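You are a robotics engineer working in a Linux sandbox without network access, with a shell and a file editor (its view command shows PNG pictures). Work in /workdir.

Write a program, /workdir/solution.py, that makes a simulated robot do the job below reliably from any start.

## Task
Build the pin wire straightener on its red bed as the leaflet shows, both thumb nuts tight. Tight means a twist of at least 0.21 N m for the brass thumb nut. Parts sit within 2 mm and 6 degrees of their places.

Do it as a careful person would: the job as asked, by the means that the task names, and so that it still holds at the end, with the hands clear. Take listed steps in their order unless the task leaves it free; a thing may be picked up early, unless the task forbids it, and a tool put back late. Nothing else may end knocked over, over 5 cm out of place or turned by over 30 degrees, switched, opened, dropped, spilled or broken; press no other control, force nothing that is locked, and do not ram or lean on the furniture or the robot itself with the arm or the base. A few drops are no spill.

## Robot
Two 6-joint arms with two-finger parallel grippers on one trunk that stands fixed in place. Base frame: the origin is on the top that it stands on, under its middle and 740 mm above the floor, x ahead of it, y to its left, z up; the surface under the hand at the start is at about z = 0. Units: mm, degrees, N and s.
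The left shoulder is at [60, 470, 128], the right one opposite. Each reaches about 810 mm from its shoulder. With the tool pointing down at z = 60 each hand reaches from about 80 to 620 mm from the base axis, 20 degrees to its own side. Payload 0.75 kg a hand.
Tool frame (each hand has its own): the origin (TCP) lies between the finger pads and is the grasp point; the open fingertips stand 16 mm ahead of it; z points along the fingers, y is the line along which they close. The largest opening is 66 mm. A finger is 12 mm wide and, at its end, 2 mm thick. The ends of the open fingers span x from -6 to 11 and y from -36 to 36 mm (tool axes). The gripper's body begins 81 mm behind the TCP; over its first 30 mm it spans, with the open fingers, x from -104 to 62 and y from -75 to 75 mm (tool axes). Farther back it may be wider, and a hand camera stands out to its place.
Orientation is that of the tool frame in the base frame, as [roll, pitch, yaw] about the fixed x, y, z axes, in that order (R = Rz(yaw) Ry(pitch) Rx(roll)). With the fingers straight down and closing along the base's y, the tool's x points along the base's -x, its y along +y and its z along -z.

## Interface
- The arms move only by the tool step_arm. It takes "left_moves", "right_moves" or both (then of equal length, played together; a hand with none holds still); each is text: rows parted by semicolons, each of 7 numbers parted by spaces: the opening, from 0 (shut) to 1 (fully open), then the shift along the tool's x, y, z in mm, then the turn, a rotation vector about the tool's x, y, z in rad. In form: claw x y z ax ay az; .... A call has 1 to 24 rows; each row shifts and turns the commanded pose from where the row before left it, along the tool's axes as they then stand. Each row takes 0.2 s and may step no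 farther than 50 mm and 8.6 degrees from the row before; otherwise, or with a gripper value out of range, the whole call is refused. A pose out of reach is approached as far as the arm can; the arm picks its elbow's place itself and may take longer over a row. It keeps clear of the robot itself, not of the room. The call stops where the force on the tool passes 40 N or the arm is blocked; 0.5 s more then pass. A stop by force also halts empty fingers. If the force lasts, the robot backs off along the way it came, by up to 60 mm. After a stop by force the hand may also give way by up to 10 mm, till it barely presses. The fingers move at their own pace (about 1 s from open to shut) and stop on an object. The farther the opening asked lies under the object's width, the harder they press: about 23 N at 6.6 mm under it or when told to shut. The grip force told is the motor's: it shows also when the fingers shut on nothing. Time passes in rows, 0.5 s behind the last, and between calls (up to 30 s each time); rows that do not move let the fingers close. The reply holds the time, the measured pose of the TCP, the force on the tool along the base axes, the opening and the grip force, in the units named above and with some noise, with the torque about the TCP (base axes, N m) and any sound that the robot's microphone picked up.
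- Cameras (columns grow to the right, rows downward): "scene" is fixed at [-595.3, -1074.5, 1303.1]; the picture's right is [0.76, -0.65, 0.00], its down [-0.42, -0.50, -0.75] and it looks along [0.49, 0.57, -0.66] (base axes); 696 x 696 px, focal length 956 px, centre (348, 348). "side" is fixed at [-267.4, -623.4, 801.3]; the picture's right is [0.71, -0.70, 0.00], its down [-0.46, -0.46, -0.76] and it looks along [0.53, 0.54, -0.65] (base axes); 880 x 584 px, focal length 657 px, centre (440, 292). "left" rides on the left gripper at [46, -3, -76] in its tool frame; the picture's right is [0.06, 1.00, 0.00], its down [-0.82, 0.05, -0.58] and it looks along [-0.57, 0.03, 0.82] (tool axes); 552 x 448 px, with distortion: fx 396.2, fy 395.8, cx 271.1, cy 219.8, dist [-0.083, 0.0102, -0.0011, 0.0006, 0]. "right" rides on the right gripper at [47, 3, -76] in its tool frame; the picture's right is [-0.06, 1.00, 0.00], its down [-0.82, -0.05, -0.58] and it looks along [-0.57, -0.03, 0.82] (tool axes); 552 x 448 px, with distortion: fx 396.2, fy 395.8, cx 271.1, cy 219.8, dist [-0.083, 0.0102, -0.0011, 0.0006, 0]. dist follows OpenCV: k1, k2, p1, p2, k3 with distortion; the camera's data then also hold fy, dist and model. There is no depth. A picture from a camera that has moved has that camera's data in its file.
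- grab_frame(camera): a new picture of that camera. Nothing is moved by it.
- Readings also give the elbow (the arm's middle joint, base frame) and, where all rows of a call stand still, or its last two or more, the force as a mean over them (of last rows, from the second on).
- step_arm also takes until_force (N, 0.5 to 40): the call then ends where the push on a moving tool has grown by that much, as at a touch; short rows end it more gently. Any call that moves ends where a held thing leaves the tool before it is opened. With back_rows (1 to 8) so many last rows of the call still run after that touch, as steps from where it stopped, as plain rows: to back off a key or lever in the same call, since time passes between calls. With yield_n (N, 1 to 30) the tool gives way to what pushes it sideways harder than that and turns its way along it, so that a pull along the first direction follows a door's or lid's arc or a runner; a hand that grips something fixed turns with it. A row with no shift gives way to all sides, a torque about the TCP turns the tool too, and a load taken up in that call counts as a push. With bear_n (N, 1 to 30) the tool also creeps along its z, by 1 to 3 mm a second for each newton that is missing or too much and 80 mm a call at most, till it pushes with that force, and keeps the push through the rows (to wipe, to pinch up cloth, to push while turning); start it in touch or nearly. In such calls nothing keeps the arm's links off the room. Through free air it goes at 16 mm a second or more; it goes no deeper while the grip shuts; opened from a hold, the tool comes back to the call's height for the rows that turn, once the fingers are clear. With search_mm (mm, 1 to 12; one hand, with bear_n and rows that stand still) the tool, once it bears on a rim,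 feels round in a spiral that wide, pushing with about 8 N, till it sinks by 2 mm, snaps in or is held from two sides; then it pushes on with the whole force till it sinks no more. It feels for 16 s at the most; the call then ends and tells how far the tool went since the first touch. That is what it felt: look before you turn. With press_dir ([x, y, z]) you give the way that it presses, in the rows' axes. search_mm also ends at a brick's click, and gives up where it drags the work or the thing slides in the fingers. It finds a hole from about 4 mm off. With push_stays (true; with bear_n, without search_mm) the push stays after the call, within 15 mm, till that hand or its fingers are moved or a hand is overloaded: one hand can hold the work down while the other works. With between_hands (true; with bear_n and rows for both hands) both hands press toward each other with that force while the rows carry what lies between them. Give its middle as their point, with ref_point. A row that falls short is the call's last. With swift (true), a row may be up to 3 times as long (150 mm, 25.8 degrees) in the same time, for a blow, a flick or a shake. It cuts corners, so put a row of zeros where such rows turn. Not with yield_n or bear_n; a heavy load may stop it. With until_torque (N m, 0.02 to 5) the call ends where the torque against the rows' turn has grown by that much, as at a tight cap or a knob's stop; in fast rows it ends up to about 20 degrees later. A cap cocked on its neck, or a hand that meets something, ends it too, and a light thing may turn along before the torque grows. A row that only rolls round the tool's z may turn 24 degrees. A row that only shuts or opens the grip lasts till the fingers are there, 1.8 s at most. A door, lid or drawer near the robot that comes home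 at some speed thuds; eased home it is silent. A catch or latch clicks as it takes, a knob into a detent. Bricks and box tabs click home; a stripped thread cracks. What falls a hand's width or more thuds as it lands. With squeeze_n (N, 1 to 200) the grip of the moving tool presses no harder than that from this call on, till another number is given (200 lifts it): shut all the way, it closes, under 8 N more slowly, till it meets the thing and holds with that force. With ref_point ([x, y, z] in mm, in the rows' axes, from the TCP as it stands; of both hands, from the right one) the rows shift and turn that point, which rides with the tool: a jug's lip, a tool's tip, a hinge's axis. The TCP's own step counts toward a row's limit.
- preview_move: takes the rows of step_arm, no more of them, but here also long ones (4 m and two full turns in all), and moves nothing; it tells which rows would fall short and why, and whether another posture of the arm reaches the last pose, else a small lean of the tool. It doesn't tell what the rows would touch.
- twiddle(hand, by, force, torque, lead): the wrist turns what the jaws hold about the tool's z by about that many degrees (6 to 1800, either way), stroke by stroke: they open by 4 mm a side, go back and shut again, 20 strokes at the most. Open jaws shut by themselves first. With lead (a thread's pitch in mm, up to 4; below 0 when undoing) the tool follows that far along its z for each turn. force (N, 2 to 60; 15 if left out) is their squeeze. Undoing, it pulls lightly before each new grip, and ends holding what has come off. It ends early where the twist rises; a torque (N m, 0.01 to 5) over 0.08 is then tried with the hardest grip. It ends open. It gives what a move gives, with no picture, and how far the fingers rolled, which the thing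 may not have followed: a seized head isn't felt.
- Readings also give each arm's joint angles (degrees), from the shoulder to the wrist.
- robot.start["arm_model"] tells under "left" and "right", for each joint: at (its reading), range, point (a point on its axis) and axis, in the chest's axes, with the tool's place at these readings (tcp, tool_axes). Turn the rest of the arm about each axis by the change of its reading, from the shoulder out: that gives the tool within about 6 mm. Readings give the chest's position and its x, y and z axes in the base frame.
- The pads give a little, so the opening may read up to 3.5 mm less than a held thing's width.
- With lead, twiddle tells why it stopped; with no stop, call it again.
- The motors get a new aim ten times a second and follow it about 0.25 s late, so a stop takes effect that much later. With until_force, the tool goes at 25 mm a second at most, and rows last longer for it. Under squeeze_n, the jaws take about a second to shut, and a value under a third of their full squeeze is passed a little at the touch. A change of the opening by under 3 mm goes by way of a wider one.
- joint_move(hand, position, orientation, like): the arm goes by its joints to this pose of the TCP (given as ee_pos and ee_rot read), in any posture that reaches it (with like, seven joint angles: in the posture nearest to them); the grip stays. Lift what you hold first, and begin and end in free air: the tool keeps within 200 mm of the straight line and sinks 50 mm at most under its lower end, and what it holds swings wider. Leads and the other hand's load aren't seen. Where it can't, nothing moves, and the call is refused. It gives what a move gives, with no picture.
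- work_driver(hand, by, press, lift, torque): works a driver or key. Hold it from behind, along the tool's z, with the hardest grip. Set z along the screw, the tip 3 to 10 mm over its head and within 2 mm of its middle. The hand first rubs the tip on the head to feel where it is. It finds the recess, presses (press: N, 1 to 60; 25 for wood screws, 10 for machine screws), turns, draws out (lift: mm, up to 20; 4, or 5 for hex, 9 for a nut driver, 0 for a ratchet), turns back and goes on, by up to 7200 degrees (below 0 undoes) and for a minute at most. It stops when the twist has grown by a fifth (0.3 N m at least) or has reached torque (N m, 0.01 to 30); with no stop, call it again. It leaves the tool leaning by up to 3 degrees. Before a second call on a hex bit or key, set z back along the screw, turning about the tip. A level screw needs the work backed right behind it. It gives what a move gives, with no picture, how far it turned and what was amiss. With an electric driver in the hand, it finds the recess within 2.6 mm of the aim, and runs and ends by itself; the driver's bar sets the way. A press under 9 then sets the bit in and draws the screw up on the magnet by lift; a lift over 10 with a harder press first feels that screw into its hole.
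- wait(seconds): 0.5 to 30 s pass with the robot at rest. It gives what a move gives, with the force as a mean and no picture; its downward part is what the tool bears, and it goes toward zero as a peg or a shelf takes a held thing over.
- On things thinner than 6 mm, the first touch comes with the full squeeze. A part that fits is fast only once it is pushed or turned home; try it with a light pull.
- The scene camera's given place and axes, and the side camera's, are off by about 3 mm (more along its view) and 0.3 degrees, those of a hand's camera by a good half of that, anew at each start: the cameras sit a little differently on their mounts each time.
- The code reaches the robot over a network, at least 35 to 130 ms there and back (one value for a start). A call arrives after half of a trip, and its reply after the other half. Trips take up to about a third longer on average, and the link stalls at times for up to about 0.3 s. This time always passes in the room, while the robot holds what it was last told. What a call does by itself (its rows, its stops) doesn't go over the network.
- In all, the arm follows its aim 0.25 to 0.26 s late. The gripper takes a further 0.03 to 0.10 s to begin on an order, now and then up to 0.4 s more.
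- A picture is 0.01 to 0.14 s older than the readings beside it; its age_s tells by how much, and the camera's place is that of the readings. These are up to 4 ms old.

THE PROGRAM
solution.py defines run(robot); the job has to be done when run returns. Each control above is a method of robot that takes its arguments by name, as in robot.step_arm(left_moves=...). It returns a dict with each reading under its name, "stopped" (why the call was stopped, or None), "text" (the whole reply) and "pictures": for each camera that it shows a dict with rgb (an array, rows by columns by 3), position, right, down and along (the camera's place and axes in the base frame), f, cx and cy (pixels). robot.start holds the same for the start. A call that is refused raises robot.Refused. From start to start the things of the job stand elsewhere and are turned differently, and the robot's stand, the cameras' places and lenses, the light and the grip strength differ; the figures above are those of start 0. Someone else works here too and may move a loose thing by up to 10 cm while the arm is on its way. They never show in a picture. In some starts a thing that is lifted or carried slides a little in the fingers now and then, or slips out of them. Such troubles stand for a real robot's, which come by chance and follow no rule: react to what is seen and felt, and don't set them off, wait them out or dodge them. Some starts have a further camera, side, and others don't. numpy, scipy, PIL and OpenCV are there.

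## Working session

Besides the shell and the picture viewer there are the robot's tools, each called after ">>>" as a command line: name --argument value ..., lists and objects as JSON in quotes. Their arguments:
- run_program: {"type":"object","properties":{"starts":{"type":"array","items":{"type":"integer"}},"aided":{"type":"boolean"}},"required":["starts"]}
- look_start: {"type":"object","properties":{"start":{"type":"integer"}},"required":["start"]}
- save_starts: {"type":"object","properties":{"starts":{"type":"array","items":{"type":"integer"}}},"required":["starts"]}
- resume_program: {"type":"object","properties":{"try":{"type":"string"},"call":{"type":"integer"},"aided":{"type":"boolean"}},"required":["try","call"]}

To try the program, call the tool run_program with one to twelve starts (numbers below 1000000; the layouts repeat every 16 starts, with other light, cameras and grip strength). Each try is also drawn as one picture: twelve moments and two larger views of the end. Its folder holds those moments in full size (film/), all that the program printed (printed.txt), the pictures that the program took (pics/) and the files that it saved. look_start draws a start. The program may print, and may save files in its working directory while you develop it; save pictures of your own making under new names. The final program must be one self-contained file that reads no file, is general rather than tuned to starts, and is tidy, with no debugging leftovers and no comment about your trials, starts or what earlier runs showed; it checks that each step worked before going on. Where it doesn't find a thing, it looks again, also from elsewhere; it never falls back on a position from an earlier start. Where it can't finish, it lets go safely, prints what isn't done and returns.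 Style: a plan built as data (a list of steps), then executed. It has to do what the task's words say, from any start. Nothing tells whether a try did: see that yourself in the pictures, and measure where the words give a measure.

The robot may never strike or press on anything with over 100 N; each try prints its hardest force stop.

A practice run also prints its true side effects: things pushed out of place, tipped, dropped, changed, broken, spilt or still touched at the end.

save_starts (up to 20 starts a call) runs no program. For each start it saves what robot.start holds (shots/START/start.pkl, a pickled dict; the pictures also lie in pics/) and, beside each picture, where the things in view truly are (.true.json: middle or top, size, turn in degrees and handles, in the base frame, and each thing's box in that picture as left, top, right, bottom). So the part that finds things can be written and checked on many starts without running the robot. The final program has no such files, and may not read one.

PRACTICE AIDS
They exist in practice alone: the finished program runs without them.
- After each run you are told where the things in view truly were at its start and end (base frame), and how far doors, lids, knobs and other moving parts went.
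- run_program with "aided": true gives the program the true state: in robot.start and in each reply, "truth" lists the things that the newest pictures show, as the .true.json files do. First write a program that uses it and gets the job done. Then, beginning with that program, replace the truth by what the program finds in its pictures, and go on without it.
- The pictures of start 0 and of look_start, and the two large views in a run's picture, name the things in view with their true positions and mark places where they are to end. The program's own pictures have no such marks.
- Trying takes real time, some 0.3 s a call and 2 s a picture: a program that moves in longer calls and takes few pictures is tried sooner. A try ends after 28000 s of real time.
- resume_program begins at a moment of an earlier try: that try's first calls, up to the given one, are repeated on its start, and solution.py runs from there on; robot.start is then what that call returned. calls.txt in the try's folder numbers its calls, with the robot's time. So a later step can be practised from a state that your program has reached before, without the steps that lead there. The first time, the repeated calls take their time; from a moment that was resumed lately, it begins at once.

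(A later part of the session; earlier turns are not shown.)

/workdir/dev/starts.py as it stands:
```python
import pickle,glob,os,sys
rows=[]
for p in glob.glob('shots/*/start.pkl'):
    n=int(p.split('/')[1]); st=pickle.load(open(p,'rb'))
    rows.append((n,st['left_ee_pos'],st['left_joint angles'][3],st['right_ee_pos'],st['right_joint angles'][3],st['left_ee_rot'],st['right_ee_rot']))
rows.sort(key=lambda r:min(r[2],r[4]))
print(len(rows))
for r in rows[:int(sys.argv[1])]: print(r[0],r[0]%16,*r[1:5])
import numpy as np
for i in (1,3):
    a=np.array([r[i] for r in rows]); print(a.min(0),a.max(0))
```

View /workdir/v/f172.png

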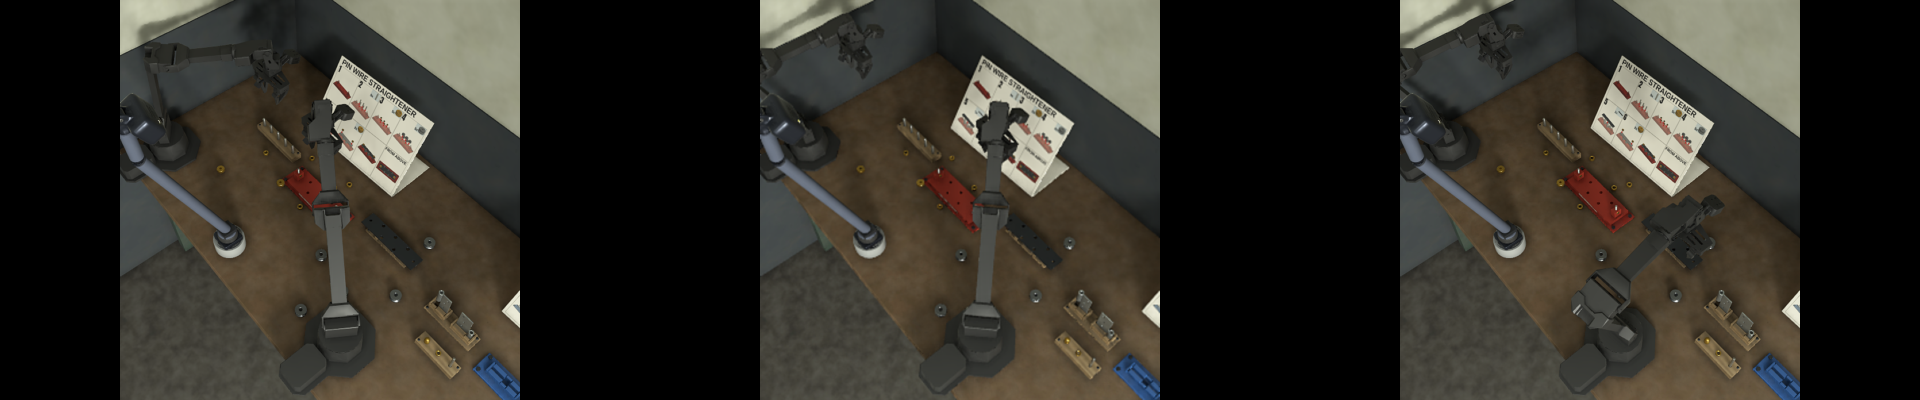

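```bash
cd /workdir && cat src/60_build.py | sed -n 1,330p
```

```text
# ---------------------------------------------------------------------------------------
# Taking a part and putting it in its place
# ---------------------------------------------------------------------------------------

@dataclass(frozen=True)
class Step:
    """One thing to do to one part on the bed."""
    verb: str
    kind: Kind
    seat: tuple  # the part's place in the bed's frame
    entry: float  # height of its underside where it first meets the hole, axle, stud or thread
    floor: float  # height of its underside at the end

    def __str__(self):
        return f"{self.verb} the {self.kind.name} at ({self.seat[0]:g}, {self.seat[1]:g}) on the bed"

    @property
    def rise(self):
        """How far above its place the part begins to go down."""
        return self.entry - self.floor + HOVER

    @property
    def caught(self):
        """The height under which the part can only drop into its place."""
        return self.floor + 2.5 if self.kind in (PLATE, NUT) else self.entry - 6


def guide(held, seat, aside=(0, 0)):
    """A function that gives, for each height of a held part's underside, the tool's pose that has it over a seat."""
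    return lambda underside: (shift(UP * (underside + held.kind.height - seat[2, 3])) @ seat
                              @ shift([*aside, 0]) @ inverse(held.pose))


ATTEMPTS = 12
TOUCH = 5.0  # N by which the push grows when the tool is held up
FREE_PUSH = 3.0  # the most that it reads in free air
# Where to aim beside the believed place when a part doesn't go in: ahead and sideways of the hand.
ASIDES = [(0, 0), (0, 0), (1.2, 0), (-1.2, 0), (0, 1.2), (0, -1.2), (1.3, 1.3), (-1.3, -1.3), (1.3, -1.3), (-1.3, 1.3)]
PLATE_LEAN = 35.0  # the most at which the hand's camera stays clear of the plate and the studs
WRIST_SWING, NUT_OPENING = 155.0, NUT.width + 16
# The twist to go for, and the least that leaves 0.21 N m after the wrist's friction.
TIGHT, TIGHT_ENOUGH = 0.36, 0.29


class Fitter(Scout):
    """Carries out the steps."""

    def __init__(self, robot):
        super().__init__(robot)
        self.shunned = []  # tool poses from which the present step has gone wrong
        self.trail = []  # places where its part has been

    def goal(self, step, underside=None):
        """The pose of a step's part with its underside at a height; by default, in its place."""
        underside = step.floor if underside is None else underside
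        return self.bench.bed @ shift([*step.seat, underside + step.kind.height])

    # Fine moves.  `tool_at` gives the tool's pose for each height of a point on it.

    def centre(self, arm, tool_at, point, height, tolerance, tries, limit):
        """Steer a point of the tool over its place while it sinks to a height, unless it is held up."""
        for _ in range(tries):
            now = apply(arm.pose, point)
            miss = norm((apply(tool_at(now[2]), point) - now)[:2])
            LOG("   centre", miss, now[2] - height, arm.push)
            if (miss < tolerance and abs(now[2] - height) < 2) or arm.push > limit:
                break
            lower = max(height - 0.5, now[2] - 2 - (now[2] - height) / 3)
            if arm.steer(tool_at(height if now[2] < height - 1.5 else lower))["stopped"]:
                break

    def sink(self, arm, tool_at, point, height, stride, limit):
        """Lower a point of the tool step by step, until it is at a height or is held up; gives where it ends."""
        now, owed = apply(arm.pose, point)[2], 0.0
        while now > height + 0.7 and arm.push < limit and owed < 20 and not arm.reply["stopped"]:
            wanted = max(now - min(stride, 1.5 + (now - height) / 3), height - 1)
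            arm.steer(tool_at(wanted))
            now = apply(arm.pose, point)[2]
            owed = max(0.0, owed + now - wanted)
            LOG("   sink", apply(arm.pose, point) - apply(tool_at(height), point), arm.reply[arm.hand + "_contact_force"])
        return now

    # Taking

    def sight(self, part, view):
        """Correct a part's place from a close view; gives whether it is there."""
        if part.lying:
            to_middle = shift(-UP * part.kind.barrel / 2)
            middles = part.pose @ to_middle @ shift(np.mgrid[0:1, -12:13:1.5, -6:7:3].reshape(3, -1).T)
            middle, support = fit_silhouette([view], part.kind, middles, [0, 1.5, 1.5, 3, 0])
            pose = middle @ inverse(to_middle)
            pose[:2, 3] = (part.place + view.across_ray(part.place, pose[:3, 3] - part.place))[:2]
        elif part.kind is AXLE:
            top = find_axle_top(view, part.place, 8)
            pose, support = (part.pose, 0) if top is None else (shift(top - part.place) @ part.pose, 1)
        else:
            self.note_rings(view, part.place, 110)
            kinds = (NUT, UPTURNED_NUT) if part.kind.name == NUT.name else (part.kind,)
            fits = [(*find_face(view, kind, part.pose, 14), kind) for kind in kinds]
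            pose, support, part.kind = max(fits, key=lambda fit: fit[1])
        LOG("  sight", part.kind.name, part.place, pose[:3, 3], support)
        if support > 0.55:
            part.pose = pose
        return support > 0.55

    def take(self, part, stance):
        arm, kind, opening = stance.arm, part.kind, pick_opening(part, stance.held)
        self.trail.append(part.place)
        arm.opening = opening
        self.travel(arm, stance.tool(part.pose) @ shift(-UP * LOOK_BACK))
        view = arm.look()
        found = self.sight(part, view)
        keep_view("look_" + kind.name, view, part=part.pose)
        grasp = stance.tool(part.pose)
        depth = apply(grasp, TIP)[2]
        self.shunned.append(grasp)
        if not found:
            self.bench.parts.remove(part)
            raise Trouble(f"the {kind.name} is not where it was")
        if part.kind is not kind:
            raise Trouble(f"what was taken for a {kind.name} lies otherwise or is something else")
        beside = [solid for solid in self.bench.solids(without=part) if solid.top > depth]
        if (not arm.reaches(grasp, -3)
                or clearance(arm, arm.joints_for(grasp)[None], hand_points(opening), beside, 1) < -SLACK - 1.5):
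            raise Trouble(f"there is no room to take the {kind.name} that way")

        def tool_at(height):
            return grasp @ shift(UP * (height - depth) / grasp[2, 2])

        above = part.place[2] + (12 if part.tumbled else 4)
        arm.move(tool_at(above + 14), 12)
        self.centre(arm, tool_at, TIP, above, 1.5, 7, min(arm.push, FREE_PUSH) + TOUCH)
        down = self.sink(arm, tool_at, TIP, depth, 6, min(arm.push, FREE_PUSH) + TOUCH) < depth + 3
        arm.ease(4)
        if down:
            arm.set_opening(0)
            arm.rest(2)
        LOG("  grip", down, arm.width, arm.reply[arm.hand + "_finger_force"], (inverse(grasp) @ arm.pose)[:3, 3])
        held = self.find_grip(arm, part, stance) if abs(arm.width - span(kind, stance.held) + 1) < 3.5 else None
        if held is None or norm((held - stance.held)[:2, 3]) > 6:
            keep_view("miss_" + kind.name, arm.look(), part=part.pose)
            arm.ease(0)
            arm.set_opening(opening)
            arm.retreat(grasp @ shift(-UP * LOOK_BACK))
            if part.tumbled:
                self.bench.parts.remove(part)
            raise Trouble(f"the fingers did not close well on the {kind.name}")
        self.bench.parts.remove(part)
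        self.shunned.pop()
        arm.held = Part(kind, held)
        if not self.on_studs(arm):
            arm.lift(LIFT)
        if arm.blocked:
            self.let_go(arm, LIFT)
            raise Trouble(f"the {kind.name} does not come up")
        self.check_held(arm)

    def find_grip(self, arm, part, stance):
        """The pose in the tool's frame of a part just gripped.  The fingers have centred and squared it."""
        view, held = arm.look(), inverse(arm.pose) @ part.pose @ turn("z", stance.spin)
        if span(part.kind, held) > part.kind.width:
            return shift((held - stance.held)[:3, 3] * [0, 0, 1]) @ stance.held
        attitude = turn("y", np.degrees(np.arctan2(-held[0, 2], -held[2, 2])) - 180)
        held = shift(held[:3, 3] * [1, 0, 1]) @ attitude @ turn("z", 90 * round(yaw_of(inverse(attitude) @ held) / 90))
        if part.kind is not AXLE:
            seen, support = find_face(view, part.kind, view.tool @ held, 10)
            LOG("  in hand", (inverse(held) @ inverse(view.tool) @ seen)[:3, 3], support)
            if support > 0.55:
                held = inverse(view.tool) @ seen
        keep_view("shut_" + part.kind.name, view, held=held)
        return held

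    def still_holds(self, arm):
        """Whether the held part is still in the fingers.  If not they are opened, to let go of anything else."""
        part, here = arm.held, arm.pose[:3, 3]
        self.trail += list(np.linspace(self.trail[-1] if self.trail else here, here, 4))
        if arm.width < span(part.kind, part.pose) - 5:
            arm.held = None
            arm.set_opening(release_opening(part.kind, part.pose))
            LOG("  SLIP", part.kind.name, here)
        return arm.held is not None

    def check_held(self, arm):
        name = arm.held.kind.name
        if not self.still_holds(arm):
            raise Trouble(f"the {name} slipped out of the fingers")

    def fetch(self, step):
        """Take a part for a step, the nearest if it can be, by way of the table if need be; gives the arm."""
        kind, goal = step.kind, self.goal(step)[:3, 3]
        if self.missing([kind]):
            self.spots.clear()
            self.search([NUT, UPTURNED_NUT] if kind is NUT else [kind], 12, trail=self.trail)
        for part in self.bench.loose(UPTURNED_NUT) if kind is NUT else []:
            self.turn_over(part)
        # Parts that have fallen, or stand on top of something, are in the way of the others.
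        parts = sorted(self.bench.loose(kind),
                       key=lambda part: (not part.tumbled, -round(part.place[2] / 10), norm(part.place - goal)))
        for part in parts:
            cost, stances, spot = self.plan_fetch(part, step)
            if part.lying and kind is not NUT:
                part.swap_ends()
                other = self.plan_fetch(part, step)
                if other[0] < cost:
                    cost, stances, spot = other
                else:
                    part.swap_ends()
            LOG("STEP", step, part.place, cost, stances and (stances[0].arm.hand, int(np.degrees(np.arctan2(-stances[0].held[0, 2], -stances[0].held[2, 2]))), int(stances[0].spin), int(stances[1].spin)), None if spot is None else spot[:3, 3])
            if stances:
                self.take(part, stances[0])
                if spot is None:
                    return stances[0].arm
                self.set_down(stances[1], spot)
                return self.fetch(step)
        self.bench.parts = [part for part in self.bench.parts if part not in parts]
        raise Trouble(f"no hand can bring a {kind.name} to its place" if parts else f"no {kind.name} is to be seen")

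    def plan_fetch(self, part, step):
        """The cheapest start for a part: the cost, the stances, and the spot where it is first set down, if any."""
        goal, kind = self.goal(step), part.kind
        best, tried = (np.inf, None, None), 0
        if kind is AXLE or not part.tumbled:
            stances, cost = plan_transfer(self.arms, self.bench, part, goal, step.rise, self.shunned)
            best = cost, stances, None
        if best[0] < 70 or (kind is AXLE and not part.tumbled):
            return best
        for spot in free_spots(self.bench, kind, (goal[:3, 3] + part.place) / 2, lying=kind is AXLE)[:40]:
            onward = plan_transfer(self.arms, self.bench, Part(kind, spot), goal, step.rise)[1]
            if onward < 45:
                stances, cost = plan_transfer(self.arms, self.bench, part, spot, LIFT, self.shunned)
                if cost + onward < best[0]:
                    best = cost + onward, stances, spot
                tried += 1
                if tried >= (12 if best[2] is None else 4):
                    break
        return best

    def turn_over(self, part):
        """Set an upturned nut on its rim, take it anew from the side of its head, and set it on its collar."""
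        stance, place, yaw = plan_turn(self.arms, self.bench, part, self.shunned)
        LOG("TURN", part.place, stance.arm.hand, stance.cost, place, yaw)
        arm, pad = stance.arm, TIP - UP * 5.5
        self.take(part, stance)
        head = apply(arm.held.pose, -UP * (NUT.height - HEAD_HEIGHT / 2))
        self.lay(arm, tool_pose(place, yaw, SWING[-1], head) @ arm.held.pose)
        nut, place = Part(NUT, arm.pose @ arm.held.pose), at_height(apply(arm.pose, head), place[2])
        nut.swap_ends()
        self.let_go(arm, 0)
        # The open fingers stay on both sides of the rim, so that it can't roll away.
        arm.follow(arm.joints_for(tool_pose(place + UP * 3, yaw, SWING[::-1], pad)), 10)
        self.centre(arm, lambda z: tool_pose(at_height(place, z), yaw, SWING[0], pad), pad, place[2], 1.5, 6,
                    arm.push + TOUCH)
        arm.set_opening(0)
        arm.rest(2)
        arm.held = Part(NUT, inverse(arm.pose) @ nut.pose)
        keep_view("rim", arm.look(), held=arm.held.pose)
        arm.lift(LIFT)
        self.check_held(arm)
        self.clear_hands()

    # Putting

    def measure_grip(self, arm):
        """See how a ring or the plate now sits in the fingers."""
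        part, view = arm.held, arm.look()
        believed = view.tool @ part.pose
        seen, support = find_face(view, part.kind, believed, 10)
        change = inverse(believed) @ seen
        LOG("  hover", change[:3, 3], np.degrees(Rotation.from_matrix(change[:3, :3]).as_rotvec()), support)
        keep_view("hover_" + part.kind.name, view, held=part.pose, bed=self.bench.bed)
        if support > 0.55:
            part.pose = part.pose @ change

    def measure_foot(self, arm, tool_at, step, limit):
        """See where a held axle's foot is, by holding it in front of the dark hole."""
        part, hole, height = arm.held, self.goal(step, step.entry - AXLE.height)[:3, 3], 14
        camera = apply(tool_at(step.entry + height), arm.mount[:3, 3]) - hole
        for ahead in (0, 3.5, -3.5, 7, -7):
            share = (height + 1.5) / (camera[2] - height) - (4.9 + ahead) / norm(camera[:2])
            aside = shift(at_height(camera * share, 0))
            self.centre(arm, lambda z: aside @ tool_at(z), part.foot, step.entry + height, 1.5, 5, limit)
            view = arm.look()
            keep_view("hover_axle", view, held=part.pose, bed=self.bench.bed)
            foot = apply(view.tool, part.foot)
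            seen = find_axle_foot(view, foot, hole)
            if seen is not None:
                miss, ray = seen - foot, view.pose[:3, 3] - foot
                if ray[2] < 0.55 * norm(ray):
                    # Seen from the side, a foot that seems out of line is rather at another height.
                    miss = view.across_ray(foot, miss)
                part.pose = shift(miss @ view.tool[:3, :3] * [1, 0, 1]) @ part.pose
                return

    def lower_part(self, arm, step, seat):
        """Lower an axle or a ring into its place, aiming anew where it is held up; gives whether it went in."""
        part, limit = arm.held, arm.push + TOUCH
        for aside in ASIDES:
            self.check_held(arm)
            unmeasured = part.pose
            if part.kind is AXLE:
                self.measure_foot(arm, guide(part, seat), step, limit)
            else:
                self.measure_grip(arm)
            tool_at = guide(part, seat, aside)
            self.centre(arm, tool_at, part.foot, step.entry + 3, 0.6, 12, limit)
            height = self.sink(arm, tool_at, part.foot, step.entry - 4.5, 2, limit)
            if height < step.entry - 3:
                height = self.sink(arm, tool_at, part.foot, step.floor, 5, limit)
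                if height > step.floor + 2:
                    height = self.sink(arm, tool_at, part.foot, step.floor, 2, limit + TOUCH)
            self.check_held(arm)
            if height < step.caught:
                return True
            LOG("  STALL", height - step.entry)
            keep_view("stall_" + part.kind.name, arm.look(), held=part.pose, bed=self.bench.bed)
            if height > step.entry + 1.8:
                # Touching early means that the part has slid down in the fingers, which looked like a shift.
                part.pose = unmeasured @ shift(UP * (step.entry - height))
            arm.ease()
            arm.retreat(tool_at(step.entry + 16))
        return False

    def on_studs(self, arm):
        """Whether an arm holds the plate where a stud may be through it."""
        offset = apply(inverse(self.bench.bed) @ arm.pose, arm.held.foot)
        return arm.held.kind is PLATE and norm(offset[:2]) < 8 and offset[2] < STUD_TOP + 3

    def lower_plate(self, arm, step, seat):
        """Work the plate down over the studs and then the axles; gives whether it went on.
```

```bash
cd /workdir && cat src/60_build.py | sed -n 330,580p
```

```text
        Drawn back it would hook on a stud, so where it is held up it is only levelled and shifted a little.
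        That turns it in the fingers; once the hand leans far, the plate has to be let go and taken anew.
        """
        part, free, asides, held_up = arm.held, min(arm.push, 0), itertools.cycle(ASIDES), True
        for _ in range(2 * len(ASIDES)):
            self.check_held(arm)
            self.measure_grip(arm)
            if -part.pose[2, 2] < np.cos(np.radians(PLATE_LEAN)):
                break
            ends = apply(arm.pose @ part.pose, at_height(STUDS, -PLATE.height))[:, 2]
            top, tool_at = min(ends.max(), step.entry + 1), guide(part, seat)
            LOG("  ends", ends)
            if held_up or np.ptp(ends) > 4:
                tool_at = guide(part, seat, next(asides))
                self.centre(arm, tool_at, part.foot, top + 2, 0.6, 12 if top > step.entry else 4, free + TOUCH)
            # The last stage ends a little high, which keeps the fingertips off the rollers.
            entering = top > step.entry - 2.5
            stage = step.entry - 6 if entering else step.floor + 1.5
            height = self.sink(arm, tool_at, part.foot, stage, 2 if entering else 4, free + 2.5 * TOUCH)
            if height < step.caught + 2:
                self.check_held(arm)
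                return True
            held_up = height > stage + 2 or entering and top < step.entry + 1
            if held_up:
                LOG("  STALL", height - step.entry)
                arm.ease(free + 2)
        return False

    def insert(self, arm, step):
        """Bring the held part over its place and lower it as far as it goes."""
        kind, goal = step.kind, self.goal(step)
        stance = best_stance(arm, arm.held.pose, Part(kind, goal), self.bench.solids(), step.rise, self.shunned)
        if not np.isfinite(stance.cost):
            raise Trouble(f"the {kind.name} can't be put in its place as it is held")
        seat = goal @ turn("z", stance.spin)
        if not self.on_studs(arm):
            self.travel(arm, guide(arm.held, seat)(step.entry + HOVER))
        if not (self.lower_plate if kind is PLATE else self.lower_part)(arm, step, seat):
            self.shunned.append(arm.pose)
            raise Trouble(f"the {kind.name} does not go into its place")

    def let_go(self, arm, rise):
        part, arm.held = arm.held, None
        arm.ease()
        arm.set_opening(release_opening(part.kind, part.pose))
        if rise:
            arm.lift(rise)

    def lay(self, arm, pose):
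        """Lower the held part until it rests on the table at a pose."""
        part, level = arm.held, pose[2, 3]

        def tool_at(height):
            return shift(UP * (height - level)) @ pose @ inverse(part.pose)

        self.travel(arm, tool_at(level + LIFT))
        self.check_held(arm)
        limit = arm.push + TOUCH
        self.sink(arm, tool_at, part.place, level + 6, 8, limit)
        self.sink(arm, tool_at, part.place, level - 8, 2.5, limit)
        self.check_held(arm)

    def set_down(self, stance, spot):
        self.lay(stance.arm, spot @ turn("z", stance.spin))
        self.bench.parts.append(Part(stance.arm.held.kind, spot))
        self.let_go(stance.arm, LIFT)

    def clear_hands(self):
        """Set whatever a hand still holds down on the table.  A plate that is on the studs stays there."""
        for arm in self.arms:
            if arm.held and self.on_studs(arm):
                self.let_go(arm, LIFT)
            if arm.held and self.still_holds(arm):
                kind, solids = arm.held.kind, self.bench.solids()
                spots = free_spots(self.bench, kind, arm.pose[:3, 3], lying=span(kind, arm.held.pose) > kind.width)[:12]
                stances = [best_stance(arm, arm.held.pose, Part(kind, spot), solids, LIFT) for spot in spots]
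                if not any(np.isfinite(stance.cost) for stance in stances):
                    raise Trouble(f"there is no room to set the {kind.name} down")
                self.set_down(*min(zip(stances, spots), key=lambda option: option[0].cost))

    def shows_in_place(self, view, step):
        goal = self.goal(step)
        if step.kind is AXLE:
            top = find_axle_top(view, goal[:3, 3], 5)
            LOG("  check", None if top is None else top - goal[:3, 3])
            return top is not None and norm(top - goal[:3, 3]) < 3
        if step.kind is PLATE:
            LOG("  check", rim_shown([view], goal))
            return rim_shown([view], goal) > 0.72
        seen, support = fit_face(view, step.kind, goal)
        LOG("  check", (seen - goal)[:3, 3], support)
        return support > 0.35 and norm((seen - goal)[:3, 3]) < 2 and has_colour_of(step.kind, view, seen)

    def views_of(self, part):
        """Views of a part on the bed by the nearer hand, one after another; None where it doesn't get there."""
        arm = min(self.arms, key=lambda arm: norm(arm.pose[:3, 3] - part.place))
        if part.kind is PLATE:
            # Either end may have stayed high, and both show only from across the bed.
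            beyond = apply(part.pose, [45, 0, 0])
            across = yaw_of(part.pose) - arm.heading_to(beyond)
            if norm(arm.pose[:3, 3] - part.place) < LIFT:
                arm.lift(LIFT)
            yield from (self.look_at(arm, beyond, across + turned, 20, 240) for turned in (0, 12, -12))
        else:
            yield arm.look()
            yield from (self.look_at(arm, part.place, turned, 0, 190) for turned in (25, -25))

    def confirm(self, step):
        """Enter a step's part as built if it shows in its place.  Meanwhile the hands keep clear of that place."""
        part, views = Part(step.kind, self.goal(step)), []
        self.bench.parts.append(part)
        try:
            for view in filter(None, self.views_of(part)):
                keep_view("done_" + step.kind.name, view, part=part.pose, bed=self.bench.bed)
                if self.shows_in_place(view, step):
                    self.bench.parts.append(replace(part, built=True))
                    return True
                views.append(view)
        finally:
            self.bench.parts.remove(part)
        if step.kind is PLATE and views:
            self.note_resting_plate(views)
        return False

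    def put(self, step):
        # A part that left the fingers over its place may have fallen into it.
        was_there = any(norm((place - self.goal(step)[:3, 3])[:2]) < 40 for place in self.trail)
        if was_there and self.missing([step.kind]) and self.confirm(step):
            return
        arm = self.fetch(step)
        self.insert(arm, step)
        self.let_go(arm, step.rise + 15)
        if not self.confirm(step):
            raise Trouble(f"the {step.kind.name} does not show in its place")

    # The thumb nuts

    def nut_height(self, view, step, underside):
        """The height of the underside of a nut on its stud, as seen near a guess; the guess if it doesn't show."""
        guess = self.goal(step, underside)
        seen, support = find_face(view, NUT, guess, 8)
        ray, miss = seen[:3, 3] - view.pose[:3, 3], (guess - seen)[:2, 3]
        along = miss @ ray[:2] / (ray[:2] @ ray[:2])
        LOG("  nut", underside + along * ray[2], support, norm(miss - along * ray[:2]))
        return underside + along * ray[2] if support > 0.55 and norm(miss - along * ray[:2]) < 2 else underside

    @staticmethod
    def has_strayed(arm, stud):
        """Whether fingers that slide round a nut have worked their way towards its side."""
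        return norm((apply(arm.pose, UP * FINGER_TIP) - stud)[:2]) > 6

    def twist_home(self, arm, stud):
        """Turn a seated nut on in small steps until the twist is high or the fingers slide; gives the twist reached."""
        twists, most = [0.0, 0.0], 0.0
        while len(twists) < 24 and most < TIGHT and arm.q[5] < JOINT_HIGH[5] - 3 and not self.has_strayed(arm, stud):
            arm.roll(2, 1.1)
            twists.append(arm.twist)
            most = max(most, np.mean(twists[-3:]))
        LOG("   tighten", arm.q[5], np.array(twists[2:]), arm.reply[arm.hand + "_finger_force"])
        return most

    def tighten(self, step):
        """Turn a nut down its stud by strokes of the wrist, looking at its height after each, until it is tight."""
        stud, point, underside = self.goal(step)[:3, 3], UP * FINGER_TIP, step.entry
        arm = min(self.arms, key=lambda arm: norm((stud - arm.shoulder)[:2]) - 100 * self.in_the_way(arm)
                  + 1000 * ~arm.reaches(tool_pose(stud + UP * 60, arm.heading_to(stud)), 20))

        def tool_at(tips):
            return tool_pose(at_height(stud, tips), arm.heading_to(stud) + WRIST_SWING, 0, point)

        arm.opening = NUT_OPENING
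        self.travel(arm, tool_at(underside + NUT.height + 20))
        underside, twist, strayed = self.nut_height(arm.look(), step, underside), 0.0, False
        for _ in range(15):
            tips = underside + NUT.height - NUT.grip
            self.centre(arm, tool_at, point, tips, 1.0, 9, arm.push + TOUCH)
            arm.ease()
            arm.set_opening(0)
            arm.rest(2)
            if abs(arm.width - NUT.width + 1) > 3.5:
                arm.set_opening(NUT_OPENING)
                raise Trouble("the fingers did not close on the thumb nut")
            if underside > step.entry - 1:
                # A light push starts the thread.
                self.sink(arm, tool_at, point, tips - 4, 1.5, arm.push + 3)
            # A fast stroke rebounds from its stop, so a nut that is already tight enough only gets a last slow turn.
            start, last_turn = arm.q[5], twist > TIGHT_ENOUGH
            stopped = last_turn or strayed or arm.roll(WRIST_SWING - start, 20, until_torque=0.15)["stopped"]
            LOG("  stroke", start, arm.q[5], bool(stopped), arm.twist, arm.reply[arm.hand + "_contact_force"], arm.width)
            underside = max(step.floor, underside - PITCH * (arm.q[5] - start) / 360)
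            twist = self.twist_home(arm, stud) if stopped and underside < step.floor + 2 else 0.0
            strayed = self.has_strayed(arm, stud)
            arm.set_opening(NUT_OPENING)
            if strayed:
                LOG("  STRAYED", twist)
                arm.lift(NUT.height + 5)
            view = arm.look()
            keep_view("stroke", view, part=self.goal(step, underside))
            underside = self.nut_height(view, step, underside)
            if (last_turn or twist > TIGHT) and underside < step.floor + 1.5:
                self.bench.built(NUT)[-1].pose = self.goal(step)
                arm.lift(LIFT)
                return
            arm.roll(-WRIST_SWING - arm.q[5], 22)
        raise Trouble("the thumb nut does not come tight")

    def do(self, step):
        """Carry out a step; after a mishap, clear the hands and try again."""
        self.shunned, self.trail = [], []
        for _ in range(ATTEMPTS):
            try:
                self.clear_hands()
                return getattr(self, step.verb)(step)
            except MISHAPS as trouble:
                LOG("TROUBLE", trouble if isinstance(trouble, Trouble) else traceback.format_exc())
                checkpoint(self, "trouble")
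                mishap = trouble
        raise mishap

    def withdraw(self):
        """Leave the hands empty and clear of the work."""
        for _ in range(3):
            try:
                self.clear_hands()
                return self.park()
            except MISHAPS as trouble:
                mishap = trouble
        raise mishap


def make_plan():
    """The leaflet's steps in its order.  The middle rollers go first, while there is room for the fingers."""
    axle_top = HOLE_FLOOR + AXLE.height
    plan = [Step("put", AXLE, tuple(hole), BED_TOP, HOLE_FLOOR) for hole in HOLES]
    plan += [Step("put", SPACER, tuple(hole), axle_top, BED_TOP) for hole in HOLES]
    plan += [Step("put", ROLLER, tuple(hole), axle_top, BED_TOP + SPACER.height) for hole in HOLES[[2, 1, 3, 0, 4]]]
    plan += [Step("put", PLATE, (0, 0), STUD_TOP, POST_TOP)]
    for stud in STUDS:
        plan += [Step("put", NUT, tuple(stud), STUD_TOP, THREAD_START),
                 Step("tighten", NUT, tuple(stud), THREAD_START, POST_TOP + PLATE.height)]
    return plan
```

>>> save_starts --starts '[1000,1001,1002,1003,1004,1005,1006,1007,1008,1009,1010,1011,1012,1013,1014,1015,1016,1017,1018,1019]'

```text
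shots/1000: start.pkl, pics/000_scene.true.json, pics/000_right.true.json, pics/000_left.true.json, pics/000_side.true.json
shots/1001: start.pkl, pics/000_scene.true.json, pics/000_right.true.json, pics/000_left.true.json, pics/000_side.true.json
shots/1002: start.pkl, pics/000_scene.true.json, pics/000_right.true.json, pics/000_left.true.json, pics/000_side.true.json
shots/1003: start.pkl, pics/000_scene.true.json, pics/000_right.true.json, pics/000_left.true.json, pics/000_side.true.json
shots/1004: start.pkl, pics/000_scene.true.json, pics/000_right.true.json, pics/000_left.true.json, pics/000_side.true.json
shots/1005: start.pkl, pics/000_scene.true.json, pics/000_right.true.json, pics/000_left.true.json, pics/000_side.true.json
shots/1006: start.pkl, pics/000_scene.true.json, pics/000_right.true.json, pics/000_left.true.json, pics/000_side.true.json
shots/1007: start.pkl, pics/000_scene.true.json, pics/000_right.true.json, pics/000_left.true.json, pics/000_side.true.json
shots/1008: start.pkl, pics/000_scene.true.json, pics/000_right.true.json, pics/000_left.true.json, pics/000_side.true.json
shots/1009: start.pkl, pics/000_scene.true.json, pics/000_right.true.json, pics/000_left.true.json, pics/000_side.true.json
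shots/1010: start.pkl, pics/000_scene.true.json, pics/000_right.true.json, pics/000_left.true.json, pics/000_side.true.json
shots/1011: start.pkl, pics/000_scene.true.json, pics/000_right.true.json, pics/000_left.true.json, pics/000_side.true.json
shots/1012: start.pkl, pics/000_scene.true.json, pics/000_right.true.json, pics/000_left.true.json, pics/000_side.true.json
shots/1013: start.pkl, pics/000_scene.true.json, pics/000_right.true.json, pics/000_left.true.json, pics/000_side.true.json
shots/1014: start.pkl, pics/000_scene.true.json, pics/000_right.true.json, pics/000_left.true.json, pics/000_side.true.json
shots/1015: start.pkl, pics/000_scene.true.json, pics/000_right.true.json, pics/000_left.true.json, pics/000_side.true.json
shots/1016: start.pkl, pics/000_scene.true.json, pics/000_right.true.json, pics/000_left.true.json, pics/000_side.true.json
shots/1017: start.pkl, pics/000_scene.true.json, pics/000_right.true.json, pics/000_left.true.json, pics/000_side.true.json
shots/1018: start.pkl, pics/000_scene.true.json, pics/000_right.true.json, pics/000_left.true.json, pics/000_side.true.json
shots/1019: start.pkl, pics/000_scene.true.json, pics/000_right.true.json, pics/000_left.true.json, pics/000_side.true.json
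```

>>> save_starts --starts '[1020,1021,1022,1023,1024,1025,1026,1027,1028,1029,1030,1031,1032,1033,1034,1035,1036,1037,1038,1039]'

```text
shots/1020: start.pkl, pics/000_scene.true.json, pics/000_right.true.json, pics/000_left.true.json, pics/000_side.true.json
shots/1021: start.pkl, pics/000_scene.true.json, pics/000_right.true.json, pics/000_left.true.json, pics/000_side.true.json
shots/1022: start.pkl, pics/000_scene.true.json, pics/000_right.true.json, pics/000_left.true.json, pics/000_side.true.json
shots/1023: start.pkl, pics/000_scene.true.json, pics/000_right.true.json, pics/000_left.true.json, pics/000_side.true.json
shots/1024: start.pkl, pics/000_scene.true.json, pics/000_right.true.json, pics/000_left.true.json, pics/000_side.true.json
shots/1025: start.pkl, pics/000_scene.true.json, pics/000_right.true.json, pics/000_left.true.json, pics/000_side.true.json
shots/1026: start.pkl, pics/000_scene.true.json, pics/000_right.true.json, pics/000_left.true.json, pics/000_side.true.json
shots/1027: start.pkl, pics/000_scene.true.json, pics/000_right.true.json, pics/000_left.true.json, pics/000_side.true.json
shots/1028: start.pkl, pics/000_scene.true.json, pics/000_right.true.json, pics/000_left.true.json, pics/000_side.true.json
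shots/1029: start.pkl, pics/000_scene.true.json, pics/000_right.true.json, pics/000_left.true.json, pics/000_side.true.json
shots/1030: start.pkl, pics/000_scene.true.json, pics/000_right.true.json, pics/000_left.true.json, pics/000_side.true.json
shots/1031: start.pkl, pics/000_scene.true.json, pics/000_right.true.json, pics/000_left.true.json, pics/000_side.true.json
shots/1032: start.pkl, pics/000_scene.true.json, pics/000_right.true.json, pics/000_left.true.json, pics/000_side.true.json
shots/1033: start.pkl, pics/000_scene.true.json, pics/000_right.true.json, pics/000_left.true.json, pics/000_side.true.json
shots/1034: start.pkl, pics/000_scene.true.json, pics/000_right.true.json, pics/000_left.true.json, pics/000_side.true.json
shots/1035: start.pkl, pics/000_scene.true.json, pics/000_right.true.json, pics/000_left.true.json, pics/000_side.true.json
shots/1036: start.pkl, pics/000_scene.true.json, pics/000_right.true.json, pics/000_left.true.json, pics/000_side.true.json
shots/1037: start.pkl, pics/000_scene.true.json, pics/000_right.true.json, pics/000_left.true.json, pics/000_side.true.json
shots/1038: start.pkl, pics/000_scene.true.json, pics/000_right.true.json, pics/000_left.true.json, pics/000_side.true.json
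shots/1039: start.pkl, pics/000_scene.true.json, pics/000_right.true.json, pics/000_left.true.json, pics/000_side.true.json
```

```bash
cd /workdir && python3 dev/starts.py 22; python3 dev/ends.py 033; python3 dev/seq.py 033 161 162 163 164 165 166 167 168 169 170 171; cat dev/harness.py dev/t_all.py build.sh; sed -n 1,40p dev/seq.py
```

```text
59
172 12 [377.3, 254.2, 238.3] 81.5 [350.7, -39.8, 232.7] 10.1
19 3 [280.2, 216.1, 305.2] 77.7 [288.7, -4.4, 236.1] 11.5
20 4 [330.7, 419.3, 283.3] 95.0 [288.9, -5.3, 236.2] 13.6
7 7 [278.7, 218.0, 319.6] 74.5 [351.7, -40.2, 227.3] 16.4
1011 3 [405.7, 401.9, 274.5] 81.4 [288.7, -6.1, 236.7] 18.3
1001 9 [300.1, 291.7, 344.1] 75.3 [290.1, -6.5, 231.7] 19.1
1025 1 [408.3, 307.1, 238.2] 81.3 [289.2, -7.4, 239.2] 19.3
1016 8 [350.0, 227.6, 238.4] 82.9 [351.3, -42.4, 229.7] 19.5
1 1 [379.0, 308.1, 238.3] 87.8 [351.2, -45.7, 239.6] 23.4
1009 1 [267.7, 231.6, 334.7] 74.3 [351.1, -46.0, 239.4] 23.8
1029 5 [288.3, 364.7, 335.6] 86.5 [289.2, -10.6, 236.9] 24.3
1017 9 [307.0, 371.5, 325.3] 86.7 [289.6, -10.8, 239.7] 24.5
6 6 [304.3, 287.6, 340.1] 75.2 [349.7, -47.6, 236.6] 25.6
8 8 [341.2, 241.5, 238.7] 86.7 [286.5, -36.2, 269.3] 28.9
1014 6 [328.7, 258.8, 286.3] 81.1 [288.2, -14.9, 236.3] 29.4
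1030 6 [329.0, 258.5, 287.7] 80.6 [288.3, -16.7, 236.3] 31.2
1015 7 [329.8, 323.0, 319.9] 80.2 [288.0, -22.6, 236.8] 35.5
1008 0 [285.9, 305.9, 332.5] 82.4 [287.6, -25.6, 237.1] 37.7
1034 10 [290.6, 201.8, 272.8] 81.5 [347.8, -62.6, 236.8] 37.9
3 3 [375.1, 334.1, 238.4] 91.0 [287.6, -26.0, 236.9] 38.0
1000 8 [287.1, 207.0, 309.8] 73.8 [347.1, -62.3, 237.0] 38.0
12 12 [291.4, 200.0, 266.1] 82.4 [287.1, -27.1, 236.8] 38.7
[252.4 146.7 238.1] [408.3 463.  367.7]
[ 263.1 -470.9  203. ] [395.6  -4.4 292. ]
161 LgbbLgbbLgbbLgbbLgbbLgbbLgbbLgbbLgbbLgbbLgbbLgbbLgbbLgbbLgHLLLgLgHLgbbLgbbbLgbbbbbbbbbbbLgbbbbbbbbbbbb ['730_right', '787_right']
162 LgbbLgbbLgbbLgbbLgbbLgbbLgbbLgbbLgbbLgbbLgbbLgbbLgbbLgbbLgbbLgLgbbLLgbbbbbbbbbbbbbbLgbbbbbbbbbb []
163 LgbbLgbbLgbbLgbbLgbbLgbbLgbbLgbbLgbbLgbbLLgbbLgbbLgbbLgbbLgbbLgbbbLgbbbbbbbbbbbLgbbbbbbbbbbb []
164 LgbbLgbbLgbbLgbbLgbbLgbbLgbbLgbbLgbbLgbbLgbbLgbbLgbbLgbbLgbbbLgbbbLgbbbbbbbbbbbLgbbbbbbbbbbb []
165 LgbbLgbbLgbbLgbbLgbbLgbbLgbbLgbbLgbbLgbbLgbbLgbbLgbbbLgbbLgbbLgLgbbLLgbbbbbbbbbbbbLgbbbbbbbbbbbb []
166 LgbbLgbbLgbbLgbbLgbbLgbbLgbbLgbbLgbbLgbbLgHLgbbLgbbLHLgbbLgbbLgHLLLgbbLgbbbLgbbbbbbbbbbbbbbLgHLgbbbbbbbbbbb ['584_right', '674_right', '776_right', '1045_left']
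167 LgbbLgbbbbbbbbLgbbLgbbLgbbLgbbLgbbLgbbLgbbLgbbLgbbLgbbLgbbLgbbLgbbLgbbbLgbbbbbbbbbbbbbbbbbLgbbbbbbbbbbbb []
168 LgbbLgbbLgbbbbLgbbLgbbLgbbLgbbLgbbLgbbLgbbLgbbLgbbLgbbLgbbLgbbLgbbbLgbbbbbbbbbbLgbbbbbbbbbbbbb []
169 LgbbLgbbLgbbLgbbLgbbLgbbLgbbLgbbLgbbLgbbLgbbLgbbLgbbLgbbLgbbLgbbbLgbbbbbbbbbbbLgbbbbbbbbbbb []
170 LgbbLgbbLgbbLgbbLgbbLLHLgbbLgbbbbLgbbLgbbLgbbLgbbLgbbLgbbLgbbLgbbLgbbbLLgbbbbbbbbbbbLgbbbbbbbbbbb ['382_right']
171 LgbbLgbbLgbbLgbbLgbbLgbbLgbbLgbbLgbbLgbbLgbbLgbbLgHLgbbLgbbLgbbLgbbbLgbbbbbbbbbbbbbbLgbbbbbbbbbbbbbb ['668_right']
161 L125l g140l b146l b172l L175l g189l b196l b211l L214l g228l b234l b250l L254l g267l b274l b294l L297l g311l b318l b341l L346r g358r b362r b384r L389l g400l b404l b426l L429l g441l b445l b467l L470l g481l b486l b507l L511l g522l b526l b554l L558r g571r b575r b594r L598r g610r b614r b634r L637r g649r b653r b672r L675r g687r b691r b709r L712r g724r H730r L733r L737r L740r g752r L769r g782r H787r L790r g804r b809r b828r L831r g841r b845r b858r b870r L873r g883r b887r b902r b906r b917r b930r b938r b947r b957r b965r b973r b998r L1004l g1016l b1020l b1034l b1038l b1050l b1059l b1069l b1078l b1086l b1095l b1103l b1129l b1143l
162 L137l g151l b157l b175l L178l g191l b198l b217l L220l g234l b242l b268l L271l g284l b291l b303l L307l g320l b327l b348l L351l g366l b371l b398l L401l g412l b416l b437l L440l g452l b456l b481l L484l g494l b498l b524l L527l g539l b543l b564l L567l g580l b584l b603l L606l g621l b626l b651l L654l g669l b673l b695l L700r g714r b719r b742r L746r g759r b765r b782r L786r g796r L815l g825l b829l b841l L849l L853r g865r b869r b881r b900r b909r b931r b936r b947r b956r b965r b977r b989r b997r b1004r b1020r L1026l g1038l b1042l b1058l b1063l b1074l b1083l b1091l b1100l b1110l b1119l b1132l
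163 L153l g170l b180l b199l L202l g216l b224l b241l L244l g257l b263l b286l L289l g303l b309l b331l L335l g348l b355l b370l L375r g385r b389r b417r L420r g432r b436r b461r L465l g477l b481l b512l L515l g526l b531l b547l L550l g560l b565l b584l L588r L592r g606r b610r b633r L636r g648r b653r b680r L683r g695r b700r b726r L729r g743r b748r b767r L770r g783r b788r b809r L812r g823r b827r b838r b847r L850r g861r b866r b883r b887r b899r b913r b920r b928r b935r b943r b957r b979r L986l g998l b1002l b1023l b1027l b1042l b1051l b1058l b1067l b1080l b1088l b1095l b1116l
164 L102l g117l b124l b151l L154l g167l b174l b191l L195l g209l b213l b230l L234l g246l b254l b281l L284l g298l b305l b326l L330l g341l b346l b373l L376l g388l b392l b421l L424l g435l b439l b465l L468l g480l b484l b504l L508l g519l b523l b545l L548l g560l b565l b582l L586r g600r b604r b630r L634l g647l b651l b675l L679r g692r b696r b716r L721r g733r b737r b748r b778r L781r g791r b795r b810r b818r L821r g832r b836r b850r b854r b867r b879r b886r b895r b906r b916r b925r b941r L946r g957r b962r b982r b986l b999l b1011l b1023l b1032l b1039l b1047l b1055l b1074l
165 L163l g177l b182l b208l L211l g225l b230l b250l L254l g267l b275l b292l L295l g308l b314l b330l L334l g347l b354l b369l L372l g385l b389l b418l L421l g433l b438l b463l L466l g478l b482l b506l L509l g520l b524l b544l L547l g557l b561l b580l L583l g595l b600l b616l L619l g635l b639l b658l L661l g675l b679l b697l b700l L705r g717r b722r b752r L756r g768r b774r b805r L809r g821r L841l g852l b857l b871l L880l L883l g894l b898l b914l b918l b931l b946l b956l b965l b973l b982l b990l b1019l b1042l L1046l g1058l b1062l b1075l b1078l b1091l b1104l b1113l b1122l b1133l b1141l b1148l b1171l b1187l
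166 L122l g137l b144l b167l L170l g185l b192l b210l L213l g226l b233l b255l L258l g272l b279l b297l L300l g313l b320l b340l L344r g358r b362r b390r L395l g406l b410l b431l L436r g447r b451r b477r L481l g493l b497l b517l L520l g530l b534l b562l L567r g579r H584r L587r g601r b605r b627r L630r g644r b648r b667r L671r H674r L678r g690r b694r b713r L717r g732r b738r b754r L757r g769r H776r L779r L782r L785r g797r b801r b820r L823r g833r b837r b848r b857r L861r g873r b877r b888r b898r b915r b928r b932r b943r b952r b959r b966r b974r b983r b1002r b1022r L1029l g1040l H1045l L1048l g1060l b1064l b1080l b1085l b1097l b1109l b1118l b1129l b1139l b1148l b1157l b1173l
167 L130l g144l b151l b176l L179l g193l b200l b205l b210l b216l b225l b229l b234l b255l L258l g272l b278l b301l L304l g316l b324l b341l L344l g358l b365l b381l L385r g397r b401r b422r L425r g436r b440r b460r L464l g476l b480l b506l L509l g519l b524l b544l L547l g559l b563l b583l L587r g599r b603r b624r L627r g641r b646r b666r L669r g683r b687r b711r L715r g728r b732r b750r L754r g767r b772r b791r L794r g804r b808r b819r b830r L833r g844r b848r b862r b866r b879r b889r b896r b904r b912r b920r b927r b958r b966r b979r b993r b1003r b1035r b1056r L1062l g1074l b1078l b1095l b1100l b1114l b1125l b1134l b1143l b1151l b1158l b1169l b1199l b1226l
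168 L135l g155l b162l b179l L182l g196l b206l b223l L226l g240l b245l b264l b285l b301l L304l g317l b324l b350l L353l g367l b372l b389l L393r g404r b408r b434r L437r g449r b453r b474r L478l g489l b493l b515l L518l g530l b534l b555l L559r g570r b574r b596r L599r g612r b617r b635r L638r g652r b656r b676r L679r g692r b696r b718r L722r g736r b740r b759r L763r g775r b780r b806r L809r g819r b823r b833r b845r L848r g859r b863r b875r b879r b891r b899r b909r b918r b929r b938r b956r L962l g974l b978l b992l b996l b1011l b1021l b1028l b1035l b1044l b1054l b1064l b1083l b1116l b1148l
169 L101l g115l b122l b140l L143l g158l b168l b187l L191l g205l b211l b239l L242l g256l b262l b283l L286l g300l b306l b332l L336r g348r b352r b378r L383l g395l b399l b419l L422l g434l b438l b470l L473l g484l b488l b514l L517l g528l b533l b552l L555l g568l b572l b596l L600r g612r b616r b636r L640l g658l b662l b687l L691r g703r b707r b725r L728r g740r b745r b774r L777r g787r b792r b814r b822r L827l g839l b843l b857l b862r b875r b884r b895r b907r b916r b927r b936r b961r L965r g976r b982r b1008r b1013l b1026l b1036l b1044l b1052l b1060l b1069l b1077l b1090l
170 L133l g148l b154l b172l L175l g189l b196l b220l L224l g237l b247l b268l L272l g285l b292l b314l L317l g332l b338l b355l L359r L378r H382r L385r g396r b401r b424r L429l g440l b444l b463l b490l b493l L497l g509l b514l b535l L538l g551l b555l b579l L582l g592l b597l b616l L620r g633r b637r b659r L663r g676r b680r b703r L706r g721r b725r b746r L749r g761r b765r b784r L787r g800r b804r b828r L831r g841r b845r b855r b863r L878r L881r g892r b896r b910r b915r b925r b933r b941r b950r b959r b968r b977r b1005r L1011l g1023l b1027l b1045l b1049l b1062l b1072l b1079l b1087l b1094l b1103l b1111l b1127l
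171 L133l g147l b154l b173l L176l g190l b197l b213l L216l g230l b236l b253l L257l g270l b277l b294l L297l g313l b318l b333l L337r g349r b353r b372r L377l g387l b391l b421l L425l g437l b441l b466l L469l g482l b486l b512l L515l g526l b530l b550l L554r g571r b575r b602r L605r g617r b621r b647r L650r g662r H668r L671r g684r b688r b710r L713r g726r b730r b749r L752r g764r b768r b795r L798r g809r b813r b831r b840r L843r g855r b859r b873r b877r b889r b898r b907r b915r b924r b932r b940r b970r b987r b1020r b1053r L1057r g1073r b1077r b1100r b1104l b1115l b1128l b1137l b1148l b1156l b1166l b1176l b1188l b1218l b1251l b1280l

# ---- dev harness
import pickle,time,os,traceback,sys
np.set_printoptions(precision=2,suppress=True,linewidth=190)
_out=None; _R=None
def LOG(*a):
    global _out
    if _out is None: _out=open('out.txt','w')
    print(f'[{_R.n} {_R.t:.0f}]' if _R else '',*[round(float(x),2) if isinstance(x,(float,np.floating)) else x for x in a],file=_out,flush=True)
class Proxy:
    def __init__(s,r,n=0): s.r=r; s.n=n; s.t=0; s.start=r.start; s.Refused=r.Refused; s.pics=0; s._tr=s.truth=None
    def __getattr__(s,k):
        f=getattr(s.r,k)
        def g(**kw):
            rep=f(**kw); s.n+=1; s.t=rep.get('time',s.t); s.truth=rep.get('truth') if rep.get('pictures') else getattr(s,'_tr',None); s._tr=s.truth
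            if k not in('step_arm','grab_frame') or rep.get('stopped') or len(kw)>1: LOG('    >',k,{a:b for a,b in kw.items() if 'moves' not in a},'::',rep['text'].split('\n')[0][:300] if not rep.get('stopped') else rep['stopped'])
            for l in rep['text'].split('\n'):
                if any(w in l for w in('sound','heard','microphone','thud','click','crack')): LOG('    SOUND',l[:200],[k for k in rep if 'sound' in k or 'hear' in k])
            return rep
        return g
def keep(name,obj):
    pickle.dump(obj,open(name+'.pkl','wb'))
def keep_view(tag,v,**extra):
    keep(f'view_{_R.n:04d}_{tag}',dict(picture=v.picture,hand=v.arm.hand,q=v.q,opening=v.opening,errors=v.arm.errors,mount=v.arm.mount,tint=v.arm.tint,shoulder=v.arm.shoulder,links=v.arm.links,truth=_R.truth,**extra))
def checkpoint(b,tag):
    rob=b.robot; b.robot=None
    for a in b.arms: a.robot=None
    views,si=b.views,b.sightings; b.views=[next(v for v in views if v.arm is a) for a in b.arms]; b.sightings=[]
    def cv(o):
        if isinstance(o,Kind): return ('K',o.name)
    class Pk(pickle.Pickler):
        def persistent_id(s,o): return ('K','up' if o is UPTURNED_NUT else o.name) if isinstance(o,Kind) else ('C',o.__name__) if isinstance(o,type) and o.__name__ in globals() and globals()[o.__name__] is o and o.__name__!='Rotation' else None
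    Pk(open(f'ck_{_R.n:04d}_{tag}.pkl','wb')).dump(b); b.robot=rob; b.views,b.sightings=views,si
    for a in b.arms: a.robot=rob
def restore(path,robot=None):
    class Up(pickle.Unpickler):
        def persistent_load(s,i): return globals()[i[1].replace('Builder','Fitter')] if i[0]=='C' else UPTURNED_NUT if i[1]=='up' else next(k for k in(AXLE,PLATE)+RINGS if k.name==i[1])
    b=Up(open(path,'rb')).load(); b.robot=robot
    for a in b.arms:
        a.robot=robot
        if not hasattr(a,'tint'): a.tint=np.array([1.22,1,.77])
    return b

_T=[]
def TRACE(a,before,aim):
    if _R: _T.append(dict(n=_R.n,t=_R.t,hand=a.hand,q0=before,aim=aim,q=a.q,lag=a.lag,F=a.reply[a.hand+'_contact_force'],M=a.reply[a.hand+'_ft_torque'],w=a.width,held=a.held and a.held.kind.name,j=a.reply[a.hand+'_joint angles']))
_run=run
def run(robot):
    global _R
    _R=robot=Proxy(robot); do=Fitter.do; sv=Fitter.survey; plan=make_plan()
    def do2(b,step):
        do(b,step); checkpoint(b,f'step{plan.index(step)}')
    def sv2(b):
        sv(b); checkpoint(b,'survey')
        for p in b.bench.parts: LOG(p.kind.name,p.place,p.quality)
    Fitter.do,Fitter.survey=do2,sv2
    import builtins
    globals()['print']=lambda *a,**k: builtins.print(*a,**k) if k else builtins.print(str(a[0])[:160])
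    try: _run(robot); LOG('END')
    except Exception: print('crash'); LOG(traceback.format_exc())
    finally: keep('trace',_T)
#!/bin/bash
cd /workdir; cat src/*.py "$@" > solution.py; python3 -m py_compile solution.py; cp solution.py sol.py
"""seq.py run start -> letter and picture number of each hand picture"""
import sys,glob,json,numpy as np
run=sys.argv[1]
for s in map(int,sys.argv[2:]):
    d=f'/workdir/runs/{run}_start{s}'
    L=s%16; bed=np.array([280 if L in(0,1,6,7,8,11) else 330,{13:210,5:110,2:60}.get(L,-40 if L in(1,3,6,7,8,10,11,12,14) else 10),40.])
    pics=sorted(glob.glob(d+'/pics/*_left.json')+glob.glob(d+'/pics/*_right.json'),key=lambda p:int(p.split('/')[-1].split('_')[0]))
    info=[(p,json.load(open(p))) for p in pics][2:]
    tip=lambda j:np.array(j['position'])+98*np.array(j['along'])
    def letter(j):
        p=tip(j); at=abs(p[0]-bed[0])<45 and abs(p[1]-bed[1])<125
        return 'H' if j['position'][2]>235 else 'b' if at and p[2]>22 else 'L' if p[2]>(75 if p[1]>bed[1]+180 and abs(p[0]-bed[0]-50)<25 else 40) else 'g'
    w=''.join(letter(j) for p,j in info); k=w.index('Lg')
    print(s,' '.join(letter(j)+p.split('/')[-1].split('_')[0]+p.split('/')[-1].split('_')[1][0] for p,j in info[k:]))Traceback (most recent call last):
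  File "/workdir/dev/ends.py", line 15, in <module>
    row=[crop]+[cv2.resize(cv2.imread(near(y)[-1][:-4]+'png')[80:320,190:370],(150,200)) for y in(-98,98)]
                                      ~~~~~~~^^^^
IndexError: list index out of range
```

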